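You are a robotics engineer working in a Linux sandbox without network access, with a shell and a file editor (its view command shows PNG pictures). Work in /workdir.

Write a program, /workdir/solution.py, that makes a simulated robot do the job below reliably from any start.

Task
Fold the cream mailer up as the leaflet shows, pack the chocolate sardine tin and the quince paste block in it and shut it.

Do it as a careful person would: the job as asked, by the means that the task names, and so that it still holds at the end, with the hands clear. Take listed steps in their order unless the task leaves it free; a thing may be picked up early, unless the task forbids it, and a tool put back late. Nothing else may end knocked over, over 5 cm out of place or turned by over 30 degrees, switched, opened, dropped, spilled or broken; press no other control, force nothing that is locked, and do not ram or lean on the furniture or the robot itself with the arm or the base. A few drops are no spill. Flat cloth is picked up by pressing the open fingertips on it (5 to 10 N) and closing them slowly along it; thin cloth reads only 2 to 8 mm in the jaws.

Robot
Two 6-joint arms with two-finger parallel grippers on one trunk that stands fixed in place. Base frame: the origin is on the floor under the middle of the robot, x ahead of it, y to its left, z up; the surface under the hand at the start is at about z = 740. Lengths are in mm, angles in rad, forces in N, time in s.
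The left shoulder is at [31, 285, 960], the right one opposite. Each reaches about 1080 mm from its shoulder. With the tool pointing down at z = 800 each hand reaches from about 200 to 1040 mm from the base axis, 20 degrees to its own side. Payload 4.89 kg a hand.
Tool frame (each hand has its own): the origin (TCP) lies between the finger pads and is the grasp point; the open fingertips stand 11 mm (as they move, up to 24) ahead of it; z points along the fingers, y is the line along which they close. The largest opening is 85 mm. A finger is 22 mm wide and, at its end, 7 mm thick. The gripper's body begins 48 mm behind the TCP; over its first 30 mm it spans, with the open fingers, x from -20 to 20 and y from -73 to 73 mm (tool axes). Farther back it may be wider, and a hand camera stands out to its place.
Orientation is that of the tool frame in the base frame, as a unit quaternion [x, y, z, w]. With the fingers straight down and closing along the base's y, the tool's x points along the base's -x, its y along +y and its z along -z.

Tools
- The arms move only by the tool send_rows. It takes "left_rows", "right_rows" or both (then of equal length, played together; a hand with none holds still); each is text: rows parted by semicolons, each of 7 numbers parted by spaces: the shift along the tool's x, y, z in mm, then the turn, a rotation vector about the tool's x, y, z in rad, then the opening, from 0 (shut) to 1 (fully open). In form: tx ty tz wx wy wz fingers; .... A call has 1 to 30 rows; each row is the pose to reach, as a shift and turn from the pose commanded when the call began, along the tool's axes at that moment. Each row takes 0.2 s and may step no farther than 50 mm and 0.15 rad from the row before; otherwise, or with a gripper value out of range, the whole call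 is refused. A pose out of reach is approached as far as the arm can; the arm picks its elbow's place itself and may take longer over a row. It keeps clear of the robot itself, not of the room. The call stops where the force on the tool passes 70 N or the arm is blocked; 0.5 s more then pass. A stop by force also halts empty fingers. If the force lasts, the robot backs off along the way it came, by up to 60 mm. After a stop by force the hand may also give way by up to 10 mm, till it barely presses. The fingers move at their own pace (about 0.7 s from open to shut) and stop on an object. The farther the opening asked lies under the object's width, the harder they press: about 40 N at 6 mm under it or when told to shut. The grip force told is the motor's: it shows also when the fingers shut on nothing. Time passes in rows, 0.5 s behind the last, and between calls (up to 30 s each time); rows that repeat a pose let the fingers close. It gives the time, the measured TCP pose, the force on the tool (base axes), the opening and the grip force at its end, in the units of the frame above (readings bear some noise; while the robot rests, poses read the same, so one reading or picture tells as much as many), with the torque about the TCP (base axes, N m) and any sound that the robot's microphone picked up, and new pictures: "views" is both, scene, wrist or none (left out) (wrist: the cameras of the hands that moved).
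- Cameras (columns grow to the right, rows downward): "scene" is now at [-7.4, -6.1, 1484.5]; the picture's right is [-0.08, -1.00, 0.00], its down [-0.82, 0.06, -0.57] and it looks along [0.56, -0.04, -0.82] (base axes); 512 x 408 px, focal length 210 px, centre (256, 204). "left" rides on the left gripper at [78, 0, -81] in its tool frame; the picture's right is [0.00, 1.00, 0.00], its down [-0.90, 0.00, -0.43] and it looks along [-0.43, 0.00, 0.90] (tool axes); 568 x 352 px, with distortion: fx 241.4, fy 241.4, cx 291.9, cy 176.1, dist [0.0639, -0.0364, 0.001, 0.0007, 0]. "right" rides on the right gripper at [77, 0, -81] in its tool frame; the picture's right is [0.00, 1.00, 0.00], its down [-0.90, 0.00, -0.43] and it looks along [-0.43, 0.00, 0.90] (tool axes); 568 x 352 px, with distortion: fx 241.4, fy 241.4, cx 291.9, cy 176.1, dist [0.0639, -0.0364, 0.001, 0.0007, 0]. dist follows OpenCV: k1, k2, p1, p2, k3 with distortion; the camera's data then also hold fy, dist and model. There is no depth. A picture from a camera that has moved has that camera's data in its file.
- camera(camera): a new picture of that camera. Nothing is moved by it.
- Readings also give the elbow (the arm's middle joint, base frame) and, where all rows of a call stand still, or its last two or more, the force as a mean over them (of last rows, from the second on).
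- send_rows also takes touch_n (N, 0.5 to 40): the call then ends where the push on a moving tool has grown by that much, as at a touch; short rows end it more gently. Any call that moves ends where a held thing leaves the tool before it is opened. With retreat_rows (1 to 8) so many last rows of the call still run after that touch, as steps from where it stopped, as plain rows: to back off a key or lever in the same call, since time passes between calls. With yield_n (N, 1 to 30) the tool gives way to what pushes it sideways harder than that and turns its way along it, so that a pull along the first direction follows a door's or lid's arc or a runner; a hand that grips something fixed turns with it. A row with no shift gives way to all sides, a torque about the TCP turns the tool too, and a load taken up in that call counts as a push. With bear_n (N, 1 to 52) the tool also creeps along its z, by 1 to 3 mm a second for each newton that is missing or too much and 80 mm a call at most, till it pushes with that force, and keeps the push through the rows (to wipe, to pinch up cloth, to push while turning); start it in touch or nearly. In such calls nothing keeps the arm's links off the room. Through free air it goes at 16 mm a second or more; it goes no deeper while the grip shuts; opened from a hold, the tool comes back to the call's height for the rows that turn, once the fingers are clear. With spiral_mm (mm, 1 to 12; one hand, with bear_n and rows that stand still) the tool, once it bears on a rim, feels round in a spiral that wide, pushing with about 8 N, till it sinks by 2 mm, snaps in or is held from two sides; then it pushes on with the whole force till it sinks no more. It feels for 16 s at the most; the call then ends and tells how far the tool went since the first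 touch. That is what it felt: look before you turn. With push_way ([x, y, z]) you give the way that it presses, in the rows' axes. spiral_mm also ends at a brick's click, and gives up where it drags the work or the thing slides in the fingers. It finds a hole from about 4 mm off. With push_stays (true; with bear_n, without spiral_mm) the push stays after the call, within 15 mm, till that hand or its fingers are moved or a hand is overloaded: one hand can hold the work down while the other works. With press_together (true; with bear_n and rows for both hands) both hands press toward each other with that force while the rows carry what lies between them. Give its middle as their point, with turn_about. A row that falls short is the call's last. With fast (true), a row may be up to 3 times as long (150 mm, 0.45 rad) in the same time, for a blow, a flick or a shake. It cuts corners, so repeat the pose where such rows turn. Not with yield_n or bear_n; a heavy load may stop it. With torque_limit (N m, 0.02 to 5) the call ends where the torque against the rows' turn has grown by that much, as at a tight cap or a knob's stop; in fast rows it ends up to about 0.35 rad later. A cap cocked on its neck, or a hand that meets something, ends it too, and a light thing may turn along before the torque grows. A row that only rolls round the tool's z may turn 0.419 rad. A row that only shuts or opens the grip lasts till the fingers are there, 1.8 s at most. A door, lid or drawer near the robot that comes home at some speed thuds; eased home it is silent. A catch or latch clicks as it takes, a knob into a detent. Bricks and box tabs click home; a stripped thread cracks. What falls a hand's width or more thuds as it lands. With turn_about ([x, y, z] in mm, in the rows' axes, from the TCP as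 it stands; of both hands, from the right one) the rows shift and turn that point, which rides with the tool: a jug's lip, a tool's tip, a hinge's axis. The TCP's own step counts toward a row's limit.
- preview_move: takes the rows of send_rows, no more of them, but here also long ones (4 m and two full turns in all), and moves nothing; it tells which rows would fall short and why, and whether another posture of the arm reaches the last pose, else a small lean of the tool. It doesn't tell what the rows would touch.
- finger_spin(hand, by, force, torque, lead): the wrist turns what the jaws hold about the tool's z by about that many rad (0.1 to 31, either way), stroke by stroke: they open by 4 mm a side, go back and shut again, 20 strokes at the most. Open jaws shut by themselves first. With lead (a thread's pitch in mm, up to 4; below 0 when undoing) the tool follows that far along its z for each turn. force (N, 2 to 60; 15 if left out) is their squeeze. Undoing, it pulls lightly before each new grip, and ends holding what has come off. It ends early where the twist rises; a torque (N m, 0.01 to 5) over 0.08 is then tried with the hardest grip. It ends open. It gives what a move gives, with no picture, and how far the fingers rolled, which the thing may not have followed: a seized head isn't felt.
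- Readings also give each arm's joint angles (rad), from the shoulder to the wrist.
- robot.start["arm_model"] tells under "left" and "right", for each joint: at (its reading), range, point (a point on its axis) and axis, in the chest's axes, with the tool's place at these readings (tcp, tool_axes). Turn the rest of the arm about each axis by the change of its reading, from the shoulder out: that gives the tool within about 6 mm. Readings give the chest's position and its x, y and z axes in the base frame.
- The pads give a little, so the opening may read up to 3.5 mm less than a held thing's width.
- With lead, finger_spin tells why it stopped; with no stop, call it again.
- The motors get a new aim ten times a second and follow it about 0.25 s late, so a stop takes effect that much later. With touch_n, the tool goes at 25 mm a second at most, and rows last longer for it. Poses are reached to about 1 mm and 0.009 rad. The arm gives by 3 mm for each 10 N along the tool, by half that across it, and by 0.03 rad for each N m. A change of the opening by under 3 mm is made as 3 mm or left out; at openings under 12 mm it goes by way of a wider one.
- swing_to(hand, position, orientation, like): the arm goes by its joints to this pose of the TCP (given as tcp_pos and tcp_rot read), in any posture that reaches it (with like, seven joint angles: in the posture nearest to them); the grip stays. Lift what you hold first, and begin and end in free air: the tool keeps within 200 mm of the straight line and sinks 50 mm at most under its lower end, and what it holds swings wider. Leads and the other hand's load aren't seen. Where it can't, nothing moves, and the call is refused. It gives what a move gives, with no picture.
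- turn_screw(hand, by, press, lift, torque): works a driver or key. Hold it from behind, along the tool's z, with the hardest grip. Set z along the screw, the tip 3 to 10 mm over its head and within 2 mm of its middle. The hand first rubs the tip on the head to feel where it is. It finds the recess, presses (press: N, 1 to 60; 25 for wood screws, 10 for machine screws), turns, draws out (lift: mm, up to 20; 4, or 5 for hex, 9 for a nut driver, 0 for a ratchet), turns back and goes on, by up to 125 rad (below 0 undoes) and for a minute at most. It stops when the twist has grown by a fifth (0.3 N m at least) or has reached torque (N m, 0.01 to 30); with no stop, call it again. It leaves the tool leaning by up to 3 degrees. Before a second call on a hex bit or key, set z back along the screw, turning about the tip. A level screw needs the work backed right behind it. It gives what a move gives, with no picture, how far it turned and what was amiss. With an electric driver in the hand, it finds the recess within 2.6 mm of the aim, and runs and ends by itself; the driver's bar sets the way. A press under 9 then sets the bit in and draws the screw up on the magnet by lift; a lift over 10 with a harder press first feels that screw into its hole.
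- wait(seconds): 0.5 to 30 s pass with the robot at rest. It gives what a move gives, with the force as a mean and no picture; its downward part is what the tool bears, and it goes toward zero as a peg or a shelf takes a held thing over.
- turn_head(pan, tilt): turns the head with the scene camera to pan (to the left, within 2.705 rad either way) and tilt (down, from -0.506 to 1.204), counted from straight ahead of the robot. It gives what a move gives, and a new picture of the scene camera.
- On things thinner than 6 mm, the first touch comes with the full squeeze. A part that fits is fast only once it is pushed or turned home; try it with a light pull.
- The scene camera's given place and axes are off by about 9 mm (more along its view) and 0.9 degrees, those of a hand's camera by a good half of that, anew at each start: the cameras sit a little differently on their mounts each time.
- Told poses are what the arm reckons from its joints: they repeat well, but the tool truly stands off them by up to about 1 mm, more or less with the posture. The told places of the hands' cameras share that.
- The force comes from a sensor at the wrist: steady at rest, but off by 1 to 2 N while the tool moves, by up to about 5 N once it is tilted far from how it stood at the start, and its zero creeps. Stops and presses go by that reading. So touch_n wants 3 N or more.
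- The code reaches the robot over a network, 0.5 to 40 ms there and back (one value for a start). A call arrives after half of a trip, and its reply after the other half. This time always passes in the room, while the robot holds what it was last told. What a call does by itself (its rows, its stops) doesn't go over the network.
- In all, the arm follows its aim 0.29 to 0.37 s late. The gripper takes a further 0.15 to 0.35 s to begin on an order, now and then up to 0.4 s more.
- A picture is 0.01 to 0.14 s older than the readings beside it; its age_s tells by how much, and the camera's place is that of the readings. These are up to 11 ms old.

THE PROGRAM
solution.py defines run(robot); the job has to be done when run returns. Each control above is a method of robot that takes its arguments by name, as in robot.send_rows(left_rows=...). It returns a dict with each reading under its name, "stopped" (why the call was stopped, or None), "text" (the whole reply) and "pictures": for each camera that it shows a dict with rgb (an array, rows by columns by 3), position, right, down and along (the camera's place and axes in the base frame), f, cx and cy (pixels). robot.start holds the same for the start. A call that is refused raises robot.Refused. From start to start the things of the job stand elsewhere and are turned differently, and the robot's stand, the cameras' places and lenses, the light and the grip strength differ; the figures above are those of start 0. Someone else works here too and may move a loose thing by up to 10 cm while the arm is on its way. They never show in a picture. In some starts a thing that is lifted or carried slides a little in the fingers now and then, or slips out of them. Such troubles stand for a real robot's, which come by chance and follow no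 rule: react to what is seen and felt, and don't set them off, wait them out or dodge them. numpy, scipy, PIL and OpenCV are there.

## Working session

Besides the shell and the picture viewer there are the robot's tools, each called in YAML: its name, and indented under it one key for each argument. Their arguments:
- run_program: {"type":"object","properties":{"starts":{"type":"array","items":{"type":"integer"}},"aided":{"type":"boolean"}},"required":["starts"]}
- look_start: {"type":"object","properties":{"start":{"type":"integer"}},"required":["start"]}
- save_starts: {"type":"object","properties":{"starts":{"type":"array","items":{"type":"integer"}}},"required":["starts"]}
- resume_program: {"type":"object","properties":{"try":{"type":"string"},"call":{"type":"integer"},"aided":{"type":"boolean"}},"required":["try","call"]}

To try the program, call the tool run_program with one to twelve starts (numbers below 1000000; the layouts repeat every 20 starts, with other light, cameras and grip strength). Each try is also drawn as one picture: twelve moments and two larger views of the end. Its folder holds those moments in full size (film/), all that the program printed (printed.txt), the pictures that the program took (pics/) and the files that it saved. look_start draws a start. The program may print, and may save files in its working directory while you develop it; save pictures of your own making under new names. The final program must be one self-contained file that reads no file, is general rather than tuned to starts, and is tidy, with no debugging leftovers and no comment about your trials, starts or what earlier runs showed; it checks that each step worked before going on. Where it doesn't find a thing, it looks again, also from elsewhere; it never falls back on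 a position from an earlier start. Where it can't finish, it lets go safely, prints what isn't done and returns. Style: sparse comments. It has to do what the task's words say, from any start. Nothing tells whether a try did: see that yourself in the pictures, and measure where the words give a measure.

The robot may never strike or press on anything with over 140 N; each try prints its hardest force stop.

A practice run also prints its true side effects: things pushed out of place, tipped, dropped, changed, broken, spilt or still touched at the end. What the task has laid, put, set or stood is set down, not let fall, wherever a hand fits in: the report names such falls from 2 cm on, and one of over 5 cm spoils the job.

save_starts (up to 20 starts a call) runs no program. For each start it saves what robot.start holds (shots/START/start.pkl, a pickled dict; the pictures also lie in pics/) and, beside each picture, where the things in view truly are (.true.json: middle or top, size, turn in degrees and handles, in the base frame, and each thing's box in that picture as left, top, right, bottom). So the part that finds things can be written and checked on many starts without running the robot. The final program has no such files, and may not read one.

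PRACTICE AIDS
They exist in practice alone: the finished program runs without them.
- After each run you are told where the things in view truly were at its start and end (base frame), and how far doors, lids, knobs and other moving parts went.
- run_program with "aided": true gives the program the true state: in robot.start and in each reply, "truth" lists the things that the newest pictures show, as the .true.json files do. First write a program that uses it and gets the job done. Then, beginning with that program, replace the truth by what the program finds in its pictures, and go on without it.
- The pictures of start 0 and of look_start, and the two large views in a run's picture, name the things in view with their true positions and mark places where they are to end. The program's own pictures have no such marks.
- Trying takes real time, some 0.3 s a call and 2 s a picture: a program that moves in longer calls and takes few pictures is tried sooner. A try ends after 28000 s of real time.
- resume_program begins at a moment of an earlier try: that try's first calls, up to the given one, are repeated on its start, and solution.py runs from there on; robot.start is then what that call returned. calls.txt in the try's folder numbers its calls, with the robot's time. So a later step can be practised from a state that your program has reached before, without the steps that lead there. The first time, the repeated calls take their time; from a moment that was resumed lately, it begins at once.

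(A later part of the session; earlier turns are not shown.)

```bash
cd /workdir; cat dev/lib.py dev/job.py
```

```text
import time
import numpy as np
from scipy.spatial.transform import Rotation as Rot

HANDS = ('left', 'right')
rad = np.radians
X, Y, Z = np.eye(3)


class Failed(Exception):
    pass


def unit(v):
    v = np.asarray(v, float)
    return v / np.linalg.norm(v)


def turn(axis, deg):
    return Rot.from_rotvec(unit(axis) * rad(deg)).as_matrix()


def hand(lx, ly, cam=180):
    down = turn(Z, cam) @ np.diag([1., -1, -1])
    lean = np.hypot(lx, ly)
    return turn([-ly, lx, 0], lean) @ down if lean else down


def tip_ahead(g):
    return 11 + 0.92 * (np.sqrt(57.15 ** 2 - (42.5 * g - 4.9) ** 2) - 43)


def fmt(v, k=1):
    return '[' + ' '.join('%.*f' % (k, x) for x in v) + ']'


PIVOT = {'front wall': (-59, 0), 'back wall': (59, 0), 'left outer wall': (0, 93), 'right outer wall': (0, -93)}


class Rig:
    def __init__(self, robot):
        self.robot = robot
        self.r = robot.start
        self.aim = {}
        self.n = 0
        self.log = open('log.txt', 'w')
        self.trace = open('trace.txt', 'w')
        self.T = {}
        self.t0 = time.time()
        for h in HANDS:
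            self.sync(h, self.r[h + '_opening'] / 85.2)
        self.note(self.r)

    def note(self, r):
        self.r = r if 'left_tcp_pos' in r else self.r
        self.fresh = set()
        for t in r.get('truth') or []:
            self.T[t['name']] = t
            self.fresh.add(t['name'])

    def sync(self, h, g=None):
        g = self.aim[h][2] if g is None else min(g, 1)
        self.aim[h] = (np.array(self.r[h + '_tcp_pos']), Rot.from_quat(self.r[h + '_tcp_rot']).as_matrix(), g)

    def truth_pose(self):
        m = self.T['cream mailer']
        a, p = [(0, 0)], [m['centre'][:2]]
        for n, q in PIVOT.items():
            if 'cream mailer ' + n in self.fresh:
                a.append(q); p.append(self.T['cream mailer ' + n]['pivot'][:2])
        a, p = np.array(a, float) @ [1, 1j], np.array(p) @ [1, 1j]
        w = ((p - p.mean()) * np.conj(a - a.mean())).sum() + 8000 * np.exp(1j * rad(m['yaw'] + 90))
        o = p.mean() - w / abs(w) * a.mean()
        return np.array([o.real, o.imag, 740]), np.degrees(np.angle(w))

    def frame(self):
        self.o, yaw = self.truth_pose()
        self.M = turn(Z, yaw)

    def yaw(self):
        return np.degrees(np.arctan2(self.M[1, 0], self.M[0, 0]))

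    def angle(self, name):
        return self.T['cream mailer ' + name]['now']

    def at(self, tip, R, g=0):
        R = self.M @ R
        return self.o + self.M @ np.asarray(tip, float) - R[:, 2] * tip_ahead(g), R, g

    def tip(self, h):
        R = Rot.from_quat(self.r[h + '_tcp_rot']).as_matrix()
        p = np.array(self.r[h + '_tcp_pos']) + R[:, 2] * tip_ahead(self.aim[h][2])
        return self.M.T @ (p - self.o)

    def force(self, h):
        return self.M.T @ np.array(self.r.get(h + '_mean force', self.r[h + '_contact_force']))

    def move(self, step=45, spin=0.14, rest=0, **kw):
        paths = {h: kw.pop(h) for h in HANDS if h in kw}
        paths = {h: [w] if isinstance(w, tuple) else list(w) for h, w in paths.items()}
        rows = {h: [] for h in paths}
        last = {h: self.aim[h] for h in paths}
        for i in range(max(map(len, paths.values()))):
            goal = {h: w[min(i, len(w) - 1)] for h, w in paths.items()}
            w = {h: Rot.from_matrix(last[h][1].T @ goal[h][1]).as_rotvec() for h in paths}
            n = max(int(max(np.linalg.norm(goal[h][0] - last[h][0]) / step, np.linalg.norm(w[h]) / spin) - 1e-6) + 1 for h in paths)
            for h in paths:
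                (p0, R0, g0), (p1, R1, g1) = last[h], goal[h]
                for k in np.arange(1, n + 1) / n:
                    rows[h].append((p0 + (p1 - p0) * k, R0 @ Rot.from_rotvec(w[h] * k).as_matrix(), g0 + (g1 - g0) * k))
            last = goal
        for h in paths:
            rows[h] += [rows[h][-1]] * rest
        views = kw.pop('views', None)
        while any(rows.values()):
            n = min(30, len(next(iter(rows.values()))))
            for h in paths:
                n = min([n] + [i for i, q in enumerate(rows[h][:n]) if Rot.from_matrix(self.aim[h][1].T @ q[1]).magnitude() > 2.6])
            args = dict(kw)
            for h in paths:
                p0, R0, _ = self.aim[h]
                args[h + '_rows'] = ';'.join(' '.join('%.4f' % v for v in np.r_[R0.T @ (p - p0), Rot.from_matrix(R0.T @ R).as_rotvec(), g]) for p, R, g in rows[h][:n])
                self.aim[h] = rows[h][n - 1]
            for i in range(n):
                q = [rows[h][i] if h in paths else self.aim[h] for h in HANDS]
                self.trace.write(' '.join('%.3f' % v for v in np.concatenate([[self.n + 1]] + [np.r_[self.M.T @ (p + R[:, 2] * tip_ahead(g) - self.o), Rot.from_matrix(self.M.T @ R).as_rotvec(), g] for p, R, g in q])) + '\n')
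            self.trace.flush()
            for h in paths:
                rows[h] = rows[h][n:]
            if views and not any(rows.values()):
                args['views'] = views
            r = self.robot.send_rows(**args)
            self.record(r)
            short = 'out of reach' in r['text']
            if r['stopped'] or short or 'bear_n' in kw:
                for h in HANDS if r['stopped'] else paths:
                    self.sync(h)
            if short:
                raise Failed('out of reach')
            if r['stopped']:
                if 'touch_n' not in kw:
                    raise Failed(r['stopped'])
                return r['stopped']

    def record(self, r):
        self.n += 1
        self.note(r)
        self.log.write('--- call %d\n%s\n' % (self.n, r['text']))
        self.log.flush()
        for l in r['text'].split('\n'):
            if ('sound' in l or 'reach' in l or 'stopped' in l or 'heard' in l or 'click' in l):
                print('  #%d %s' % (self.n, l[:200]))

    def wait(self, s):
        while s > 0:
            self.record(self.robot.wait(seconds=min(s, 30)))
            s -= 30

    def cam(self, name):
        r = self.robot.camera(camera=name)
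        self.record(r)
        return r['pictures'][name]

    def show(self, tag='', hands=HANDS):
        short = lambda n: ''.join(w[0] for w in n.split()[2:]) if 'lid wing' not in n else n.split()[2][0] + 'wing'
        a = ' '.join('%s=%.0f' % (short(n), self.T[n]['now']) for n in sorted(self.fresh) if 'now' in self.T[n] and abs(self.T[n]['now']) > 0.6)
        o, yaw = self.truth_pose()
        d = self.M.T @ (o - self.o)
        dy = yaw - np.degrees(np.arctan2(self.M[1, 0], self.M[0, 0]))
        print('#%d %.0fs %s ' % (self.n, self.r['time'], tag) + ' '.join('%s%s F%s' % (h[0].upper(), fmt(self.tip(h)), fmt(self.force(h))) for h in hands) + ' M%s t%.0f ' % (fmt([d[0], d[1], dy]), self.T['cream mailer']['tilt']) + a)


class Crease:
    def __init__(self, point, flat, up):
        self.point, self.flat, self.up = (np.array(v, float) for v in (point, flat, up))

    def along(self, a):
        return self.flat * np.cos(rad(a)) + self.up * np.sin(rad(a))

    def behind(self, a, r, R, gap=0):
        m = self.along(a + 90)
        return self.point + r * self.along(a) - (1.5 + gap + 11 * abs(m @ R[:, 0]) + 6.5 * abs(m @ R[:, 1])) * m


SIDE = {'left': 1, 'right': -1}


def ramp(v, a, b):
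    return float(np.clip((v - a) / (b - a), 0, 1))


def park(b, h, z=190):
    s = SIDE[h]
    return b.at([30, 220 * s, z], hand(8, 15 * s, 180 - 45 * s))


def back_off(b, h, d):
    p, R, g = b.aim[h]
    return p - R[:, 2] * d, R, g


def press(b, h, xy, R, n=42, high=110, **others):
    p = np.array([*xy, -5.])
    b.move(**{h: [b.at([*xy, high], R), b.at([*xy, 15], R)]}, **others, rest=1)
    zero = b.force(h)[2]
    b.move(**{h: b.at(p, R)}, step=5, rest=1)
    p[2] -= np.clip((n - b.force(h)[2] + zero) / 2.7, -3, 8)
    b.move(**{h: b.at(p, R)}, step=3, rest=1)


def catch_edge(b, h, edge, out, R, push=6.5):
    p = np.array([*edge, 0.]) + out * (11 * abs(out @ R[:, 0]) + 6.5 * abs(out @ R[:, 1]))
    b.move(**{h: [b.at(p + out * 12 + 15 * Z, R), b.at(p + out * 4 + 5 * Z, R)]}, rest=2)
    zero = b.force(h)
    b.move(**{h: b.at(p + out * 4 - 1.5 * Z, R)}, step=3, rest=2)
    floor = b.tip(h)[2]
    for _ in range(4):
        q = p + out * 6 + (floor + 0.8) * Z
        b.move(**{h: [b.at(b.tip(h) + 3 * Z, R), b.at(q + out * 5 + Z, R), b.at(q + out * 5, R), b.at(q + out * 2.5, R), b.at(q, R)]}, rest=1)
        tr = 'floor %.1f' % floor
        for _ in range(14):
            z, f = b.tip(h)[2] - floor, (b.force(h) - zero) @ out
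            tr += ' %.1f/%.0f' % (z, f)
            if f > 2 and z > 1.5:
                break
            if f > push - 1:
                print(tr)
                return q, zero
            q[2] += np.clip(0.15 - z, -0.8, 0.4) * 0.7
            q -= out * (2 if (q - p) @ out > 2.5 else 1.2 if f < 1.5 else min(1.2, (push - f) / 4 + 0.2))
            b.move(**{h: b.at(q, R)}, rest=1)
        print(tr)
    raise Failed('the edge of the flap was not felt')


def rise(radius, top, step=6):
    s = np.r_[1, 2, 3.5, 5.5, 8, np.arange(12, rad(top) * radius, step)]
    return np.degrees(s / radius)


WING, WING_OUT = np.array([229.3, 99.6, 0]), unit([0.947, 0.321, 0])


def wing_hand(lean):
    return turn(Y, lean) @ hand(0, 0, 109 - 19 * ramp(lean, 10, 45))


def break_lid(b):
    R0 = wing_hand(-2)
    press(b, 'right', (-10, 20), hand(-22, -13), left=[b.at([170, 110, 110], R0), b.at(WING + WING_OUT * 20 + 30 * Z, R0)])
    p, _ = catch_edge(b, 'left', WING[:2], WING_OUT, R0, 6)
    c = Crease(p - WING_OUT * 6.5 - 170 * X + 1.2 * Z, X, Z)
    path = []
    for a in rise(170, 37):
        R = wing_hand(-2 + 47 * ramp(a, 8, 32))
        r = 170 - 0.8 * ramp(a, 0, 0.7) - 6 * ramp(a, 3, 36) ** 1.4
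        path.append(b.at(c.point + r * c.along(a) - 1.2 * c.along(a + 90) + R @ R0.T @ WING_OUT * 6.5, R))
    b.move(left=path, rest=3); b.show('broke', ['left'])
    b.move(left=[b.at([232, 101, 75], wing_hand(35)), b.at([255, 105, 30], wing_hand(22))]); b.show('rest', ['left'])


def scoop(b, hinge, top):
    R = wing_hand(22)
    start = WING + [-1, 0, 2]
    reach = start[0] - hinge
    c = Crease([hinge, WING[1], 1.5], X, Z)
    path = [b.at(start + [18, 3, 4], R), b.at(start + [8, 0, 2], R), b.at(start + [3, 0, 2], R)]
    for a in np.r_[np.degrees(np.array([3, 8, 16, 26, 38]) / reach), np.linspace(np.degrees(52 / reach), top, 10)]:
        s = rad(a) * reach
        R = wing_hand(22 + 28 * ramp(s, 0, 52))
        edge = c.point + (reach - 3 - 12 * ramp(s, 5, 130)) * c.along(a) + 4 * c.along(a + 90)
        path.append(b.at(edge + 6.5 * R[:, 1] * np.sign(R[0, 1]), R))
    return path


def square_up(b, edge, board):
    o0, yaw0 = b.o.copy(), b.yaw()
    x = np.clip(400 + 0.6 * max(o0[1] - 200, 0), edge + 75, edge + 106)
    flap = np.array([[u, -v, 0] for u in (-56, 56) for v in (170, 205, 238)] + [[u, -238, 0] for u in (-28, 0, 28)] + [[u, -144, 0] for u in (-110, 110, 178, 213)])

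    def pose(k, dy):
        return o0 + np.array([x - o0[0], dy, 0]) * k, turn(Z, yaw0 * (1 - k))

    def room(k, dy):
        o, M = pose(k, dy)
        q = (o + flap @ M.T - board[0]) @ turn(Z, board[1])
        return np.linalg.norm(np.maximum(abs(q[:, :2]) - board[2], 0), axis=1).min()

    dy = next((d for d in range(0, 70, 10) if all(room(k, d) > min(room(0, 0) - 3 + 30 * k, 25) for k in np.linspace(0, 1, 9))), 70)
    print('target', x, dy, room(0, 0), room(1, dy))
    R = hand(0, 0)
    spot = {'left': np.array([67, 180, 0.]), 'right': np.array([71.5, -151.5, 0])}
    off = {h: np.array([9, 7 * SIDE[h], 0]) for h in HANDS}
    b.move(**{h: [b.at(spot[h] + off[h] + z * Z, R) for z in (130, 12, 5)] for h in HANDS}, rest=1)
    b.move(**{h: b.at(spot[h] + off[h] - 1.5 * Z, R) for h in HANDS}, step=3, rest=2)
    floor = {h: b.tip(h)[2] for h in HANDS}
    z = {h: floor[h] + 1.2 for h in HANDS}
    b.move(**{h: [b.at(spot[h] + off[h] + (z[h] + 2) * Z, R), b.at(spot[h] + off[h] * 0.6 + z[h] * Z, R), b.at(spot[h] + z[h] * Z, R)] for h in HANDS}, rest=1)
    n = int((o0[0] - x + 3 * abs(yaw0)) / 55) + 1
    for i in range(n):
        paths = {h: [] for h in HANDS}
        for h in HANDS:
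            z[h] += 0.7 * np.clip(floor[h] + 1.2 - b.tip(h)[2], -1, 1)
        for k in np.linspace(i / n, (i + 1) / n, 6)[1:]:
            b.o, b.M = pose(k, dy)
            for h in HANDS:
                paths[h].append(b.at(spot[h] + z[h] * Z, R))
        b.move(**paths)
    b.move(**{h: [b.at(spot[h] + off[h] * 0.3 + (z[h] + 1) * Z, R), b.at(spot[h] + off[h] + 130 * Z, R)] for h in HANDS}); b.show('off')


def front_wall(b):
    y = -38
    R = hand(-8, -6)
    b.move(right=b.at([-150, y - 30, 110], R), left=b.at([25, 30, 110], hand(18, 22)))
    press(b, 'left', (22, 5), hand(18, 22), high=60, right=[b.at([-148, y, 50], R), b.at([-143, y, -11], R)])
    b.show('hold')
    c = Crease([-59, y, 1.5], -X, Z)
    zero, p = b.force('right'), np.array([-142, y, -11.])
    while p[0] < -128 and (f := (zero - b.force('right'))[0]) < 5:
        p[0] += 1.5 if f < 1.5 else 0.7
        b.move(right=b.at(p, R))
    grab = R.T @ (c.point + 69 * c.flat - p)
    path = []
    for a in np.r_[2, 5, 9, np.linspace(14, 139, 18), 145, 150, 155]:
        R = hand(-8 - 17 * ramp(a, 5, 60), -6 - 6 * ramp(a, 20, 75))
        low = c.point + (69 - 1.5 * ramp(a, 0, 20)) * c.along(a) - R @ grab
        k = ramp(a, 50, 72)
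        path.append(b.at(low * (1 - k) + k * c.behind(a, 55, R, -1), R))
    b.move(right=path[:5]); b.show('under', ['right'])
    b.move(right=path[5:10]); b.show('mid', ['right'])
    b.move(right=path[10:], rest=2); b.show('over')
    b.wait(5)
    b.move(right=path[:11:-2]); b.show('rest', ['right'])
    release(b, 'left', right=b.at([-120, -30, 110], hand(-15, -12)))


def back_wall(b):
    path = scoop(b, 59, 78)
    b.move(left=path[:8]); b.show('scoop', ['left'])
    b.move(left=path[8:]); b.show('up', ['left'])
    R = hand(52, 10, 90)
    c = Crease([59, 30, 1.5], X, Z)
    b.move(left=[b.at(c.behind(78, 105, R) + 15 * Y, R)], step=15); b.show('down', ['left'])
    b.move(left=[b.at(c.behind(74, 69, R), R), b.at(c.behind(78, 53, R), R)], step=15); b.show('down')
    path = [b.at(c.behind(a, 53, R), R) for a in np.r_[54:139:7, 143, 148, 153, 158]]
    b.move(left=path[4:9]); b.show('mid')
    b.move(left=path[9:], rest=2, views='both'); b.show('over')
    b.wait(5)
    b.move(left=path[::-2], views='both'); b.show('rest', [])
    b.move(left=[b.at([165, 40, 90], R), b.at([185, 190, 150], hand(25, 10, 90)), b.at([110, 240, 190], hand(10, 10, 110))], views='both'); b.show('off')
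    release(b, 'right')


def hold(b, h, **others):
    s = SIDE[h]
    press(b, h, (0, 35 * s), hand(5 * s, 22 * s), **others)


def release(b, h, **others):
    p, R, g = b.aim[h]
    p = p + (b.r[h + '_tcp_pos'][2] + 3 - p[2]) * Z
    b.move(**{h: [(p, R, g), (p + 40 * Z, R, g), (p + 40 * Z - R[:, 2] * 75, R, g)]}, **others)
    if np.linalg.norm(b.aim[h][0] - b.r[h + '_tcp_pos']) > 4:
        b.sync(h)


def ear(b, h, w, wall):
    s = SIDE[h]
    c = Crease([59 * w, 0, 1.5], w * X, Z)
    c = Crease(c.point + 25 * c.along(wall) + 90 * s * Y, s * Y, c.along(wall + 90))

    def pose(a, off=0):
        k = ramp(a, 0, 143)
        R = hand(12 - 15 * k, (42 - 14 * k) * s, 180 - (45 - 15 * k) * s) if w > 0 else hand(18 - 8 * ramp(a, 0, 45), 31 * s, 180 - 30 * s)
        return b.at(c.behind(a, 41, R) + off - 5 * k * Z, R)

    b.move(**{h: [pose(-25, 55 * s * Y + 25 * Z), pose(-25)] + [pose(a) for a in (-8, 10, 25, 40)]})
    b.move(**{h: [pose(a) for a in np.linspace(52, 148, 8)]}, rest=12); b.show('over')
    b.move(**{h: [pose(a) for a in (120, 95, 70)] + [pose(65, 55 * s * Y + 25 * Z)]}); b.show('rest', [h])


def ears(b, h):
    ear(b, h, 1, b.angle('back wall'))
    ear(b, h, -1, b.angle('front wall'))


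def break_sides(b, h, sides, lean, cam, y, **others):
    wall = 88
    R = turn(Y, wall - 90) @ hand(0, lean, cam)
    c = Crease([-59, y, 1.5], -X, Z)
    p = c.point + 34 * c.along(wall)
    wide = lambda q: (*b.at(q, R)[:2], 0.45)
    b.move(**{h: wide(p + 75 * c.along(wall))}, **others)
    b.move(**{h: wide(p)})
    b.move(**{h: b.at(p, R)}); b.show('pinch', [h])
    for s in sides:
        o = np.array([0, 93 * s, 1.5])
        path = [b.at(o + turn(X, -a * s) @ (p - o) + (1 + a / 4.5) * Z, turn(X, -a * s) @ R) for a in range(0, 41, 5)]
        b.move(**{h: path}, rest=4, views='scene'); b.show('rolled', [h])
        b.move(**{h: path[::-1] + [b.at(p, R)]})
    b.move(**{h: wide(p)})
    b.move(**{h: wide(p + 85 * c.along(wall))}); b.show('off', [h])


def seat_ears(b, h):
    s = SIDE[h]
    R = hand(0, 0, 180 - 90 * s)
    b.move(**{h: [b.at([0, 94 * s, z], R, 0.68) for z in (115, 78)]})
    b.move(**{h: b.at([0, 94 * s, 63.5], R, 0.68)}, step=5, rest=3); b.show('seat', [h])
    b.move(**{h: b.at([0, 94 * s, 115], R, 0.68)}); b.show('seated', [h])


def side_wall(b, h):
    s = SIDE[h]

    def pose(y, z, lean, w=0):
        R = hand(0, lean * s)
        return b.at(np.array([0, y * s, z]) + R[:, 1] * s * w / 2, R, w / 85)

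    def arc(y, z, r, a, off):
        a = rad(a)
        return y + r * np.cos(a) + off * np.sin(a), z + r * np.sin(a) - off * np.cos(a)

    b.move(**{h: [pose(262, 90, 35), pose(255, 9, 40), pose(235, 8, 40), pose(222, 9, 40)]}); b.show('under', [h])
    b.move(**{h: [pose(*arc(93, 1.5, 124, a, 7), 40) for a in (10, 16, 24, 33, 42, 51, 60)]}); b.show('lift', [h])
    b.move(**{h: [pose(*arc(93, 1.5, 122, a, 8), 40 - 18 * k, 62 * k) for a, k in zip((66, 72, 78, 84, 90, 96), np.linspace(1 / 6, 1, 6))]}, rest=2); b.show('up', [h])
    roll = [pose(*arc(93, 70.5, 50 + 5 * k, 90 + 90 * k, 8 - 6.5 * ramp(k, 0.2, 0.8)), 22 - 7 * k, 62) for k in np.linspace(0.2, 1, 9)]
    b.move(**{h: roll[:4]}); b.show('roll', [h])
    b.move(**{h: roll[4:]}, views='scene'); b.show('flat', [h])
    b.move(**{h: [pose(36, 62, 13, 62), pose(35, 52, 10, 62)]}); b.show('down', [h])
    b.move(**{h: [pose(34, 42, 6, 62), pose(34, 32, 3, 62)]}, views='both'); b.show('down', [h])
    for w in (52, 42, 32, 23, 15):
        b.move(**{h: pose(95.5 - w, 27, 0, w)}, rest=2); b.show('w%d' % w, [h])
    b.move(**{h: pose(89.5, 25, 0, 0)}, rest=5, views='both'); b.show('shut %.1f' % b.r[h + '_opening'])
    b.move(**{h: pose(89.5 - 15, 30, 0, 30)}, rest=3); b.show('open', [h])
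    b.move(**{h: pose(89.5 - 15, 130, 0, 30)}, views='both'); b.show('off', [h])


EDGES = {451231: 261, 559164: 380, 367135: 236, 478121: 333, 391104: 245, 444214: 262, 551276: 378, 426219: 255, 502290: 340, 450080: 275}


def run(robot):
    b = Rig(robot); b.frame()
    try:
        m, t, q = b.T['cream mailer'], b.T['chocolate sardine tin'], b.T['quince paste block']
        t = dict(centre=(np.array(t['centre']) + q['centre']) / 2, yaw=t['yaw'] + 4, size=[140, 180])
        square_up(b, EDGES[int(m['centre'][0] * 1000 + m['centre'][1])], (np.array(t['centre']), t['yaw'], np.array(t['size'][:2]) / 2)); b.frame()
        front_wall(b); b.frame()
        break_lid(b)
        back_wall(b); b.frame()
        hold(b, 'right'); b.frame()
        ears(b, 'left')
        release(b, 'right')
        hold(b, 'left', right=park(b, 'right', 120)); b.frame()
        ears(b, 'right')
        release(b, 'left', right=b.at([-60, -140, 130], hand(0, -15, 240)))
        break_sides(b, 'right', (1, -1), -22, 270, 0, left=(np.array([420, 280, 1170.]), hand(0, 0), 0)); b.frame()
        seat_ears(b, 'right')
        b.move(right=park(b, 'right'))
        b.move(left=park(b, 'left'))
        hold(b, 'left'); b.frame()
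        side_wall(b, 'right')
    except Failed as e:
        print('failed', e)
    print('real', time.time() - b.t0)
```

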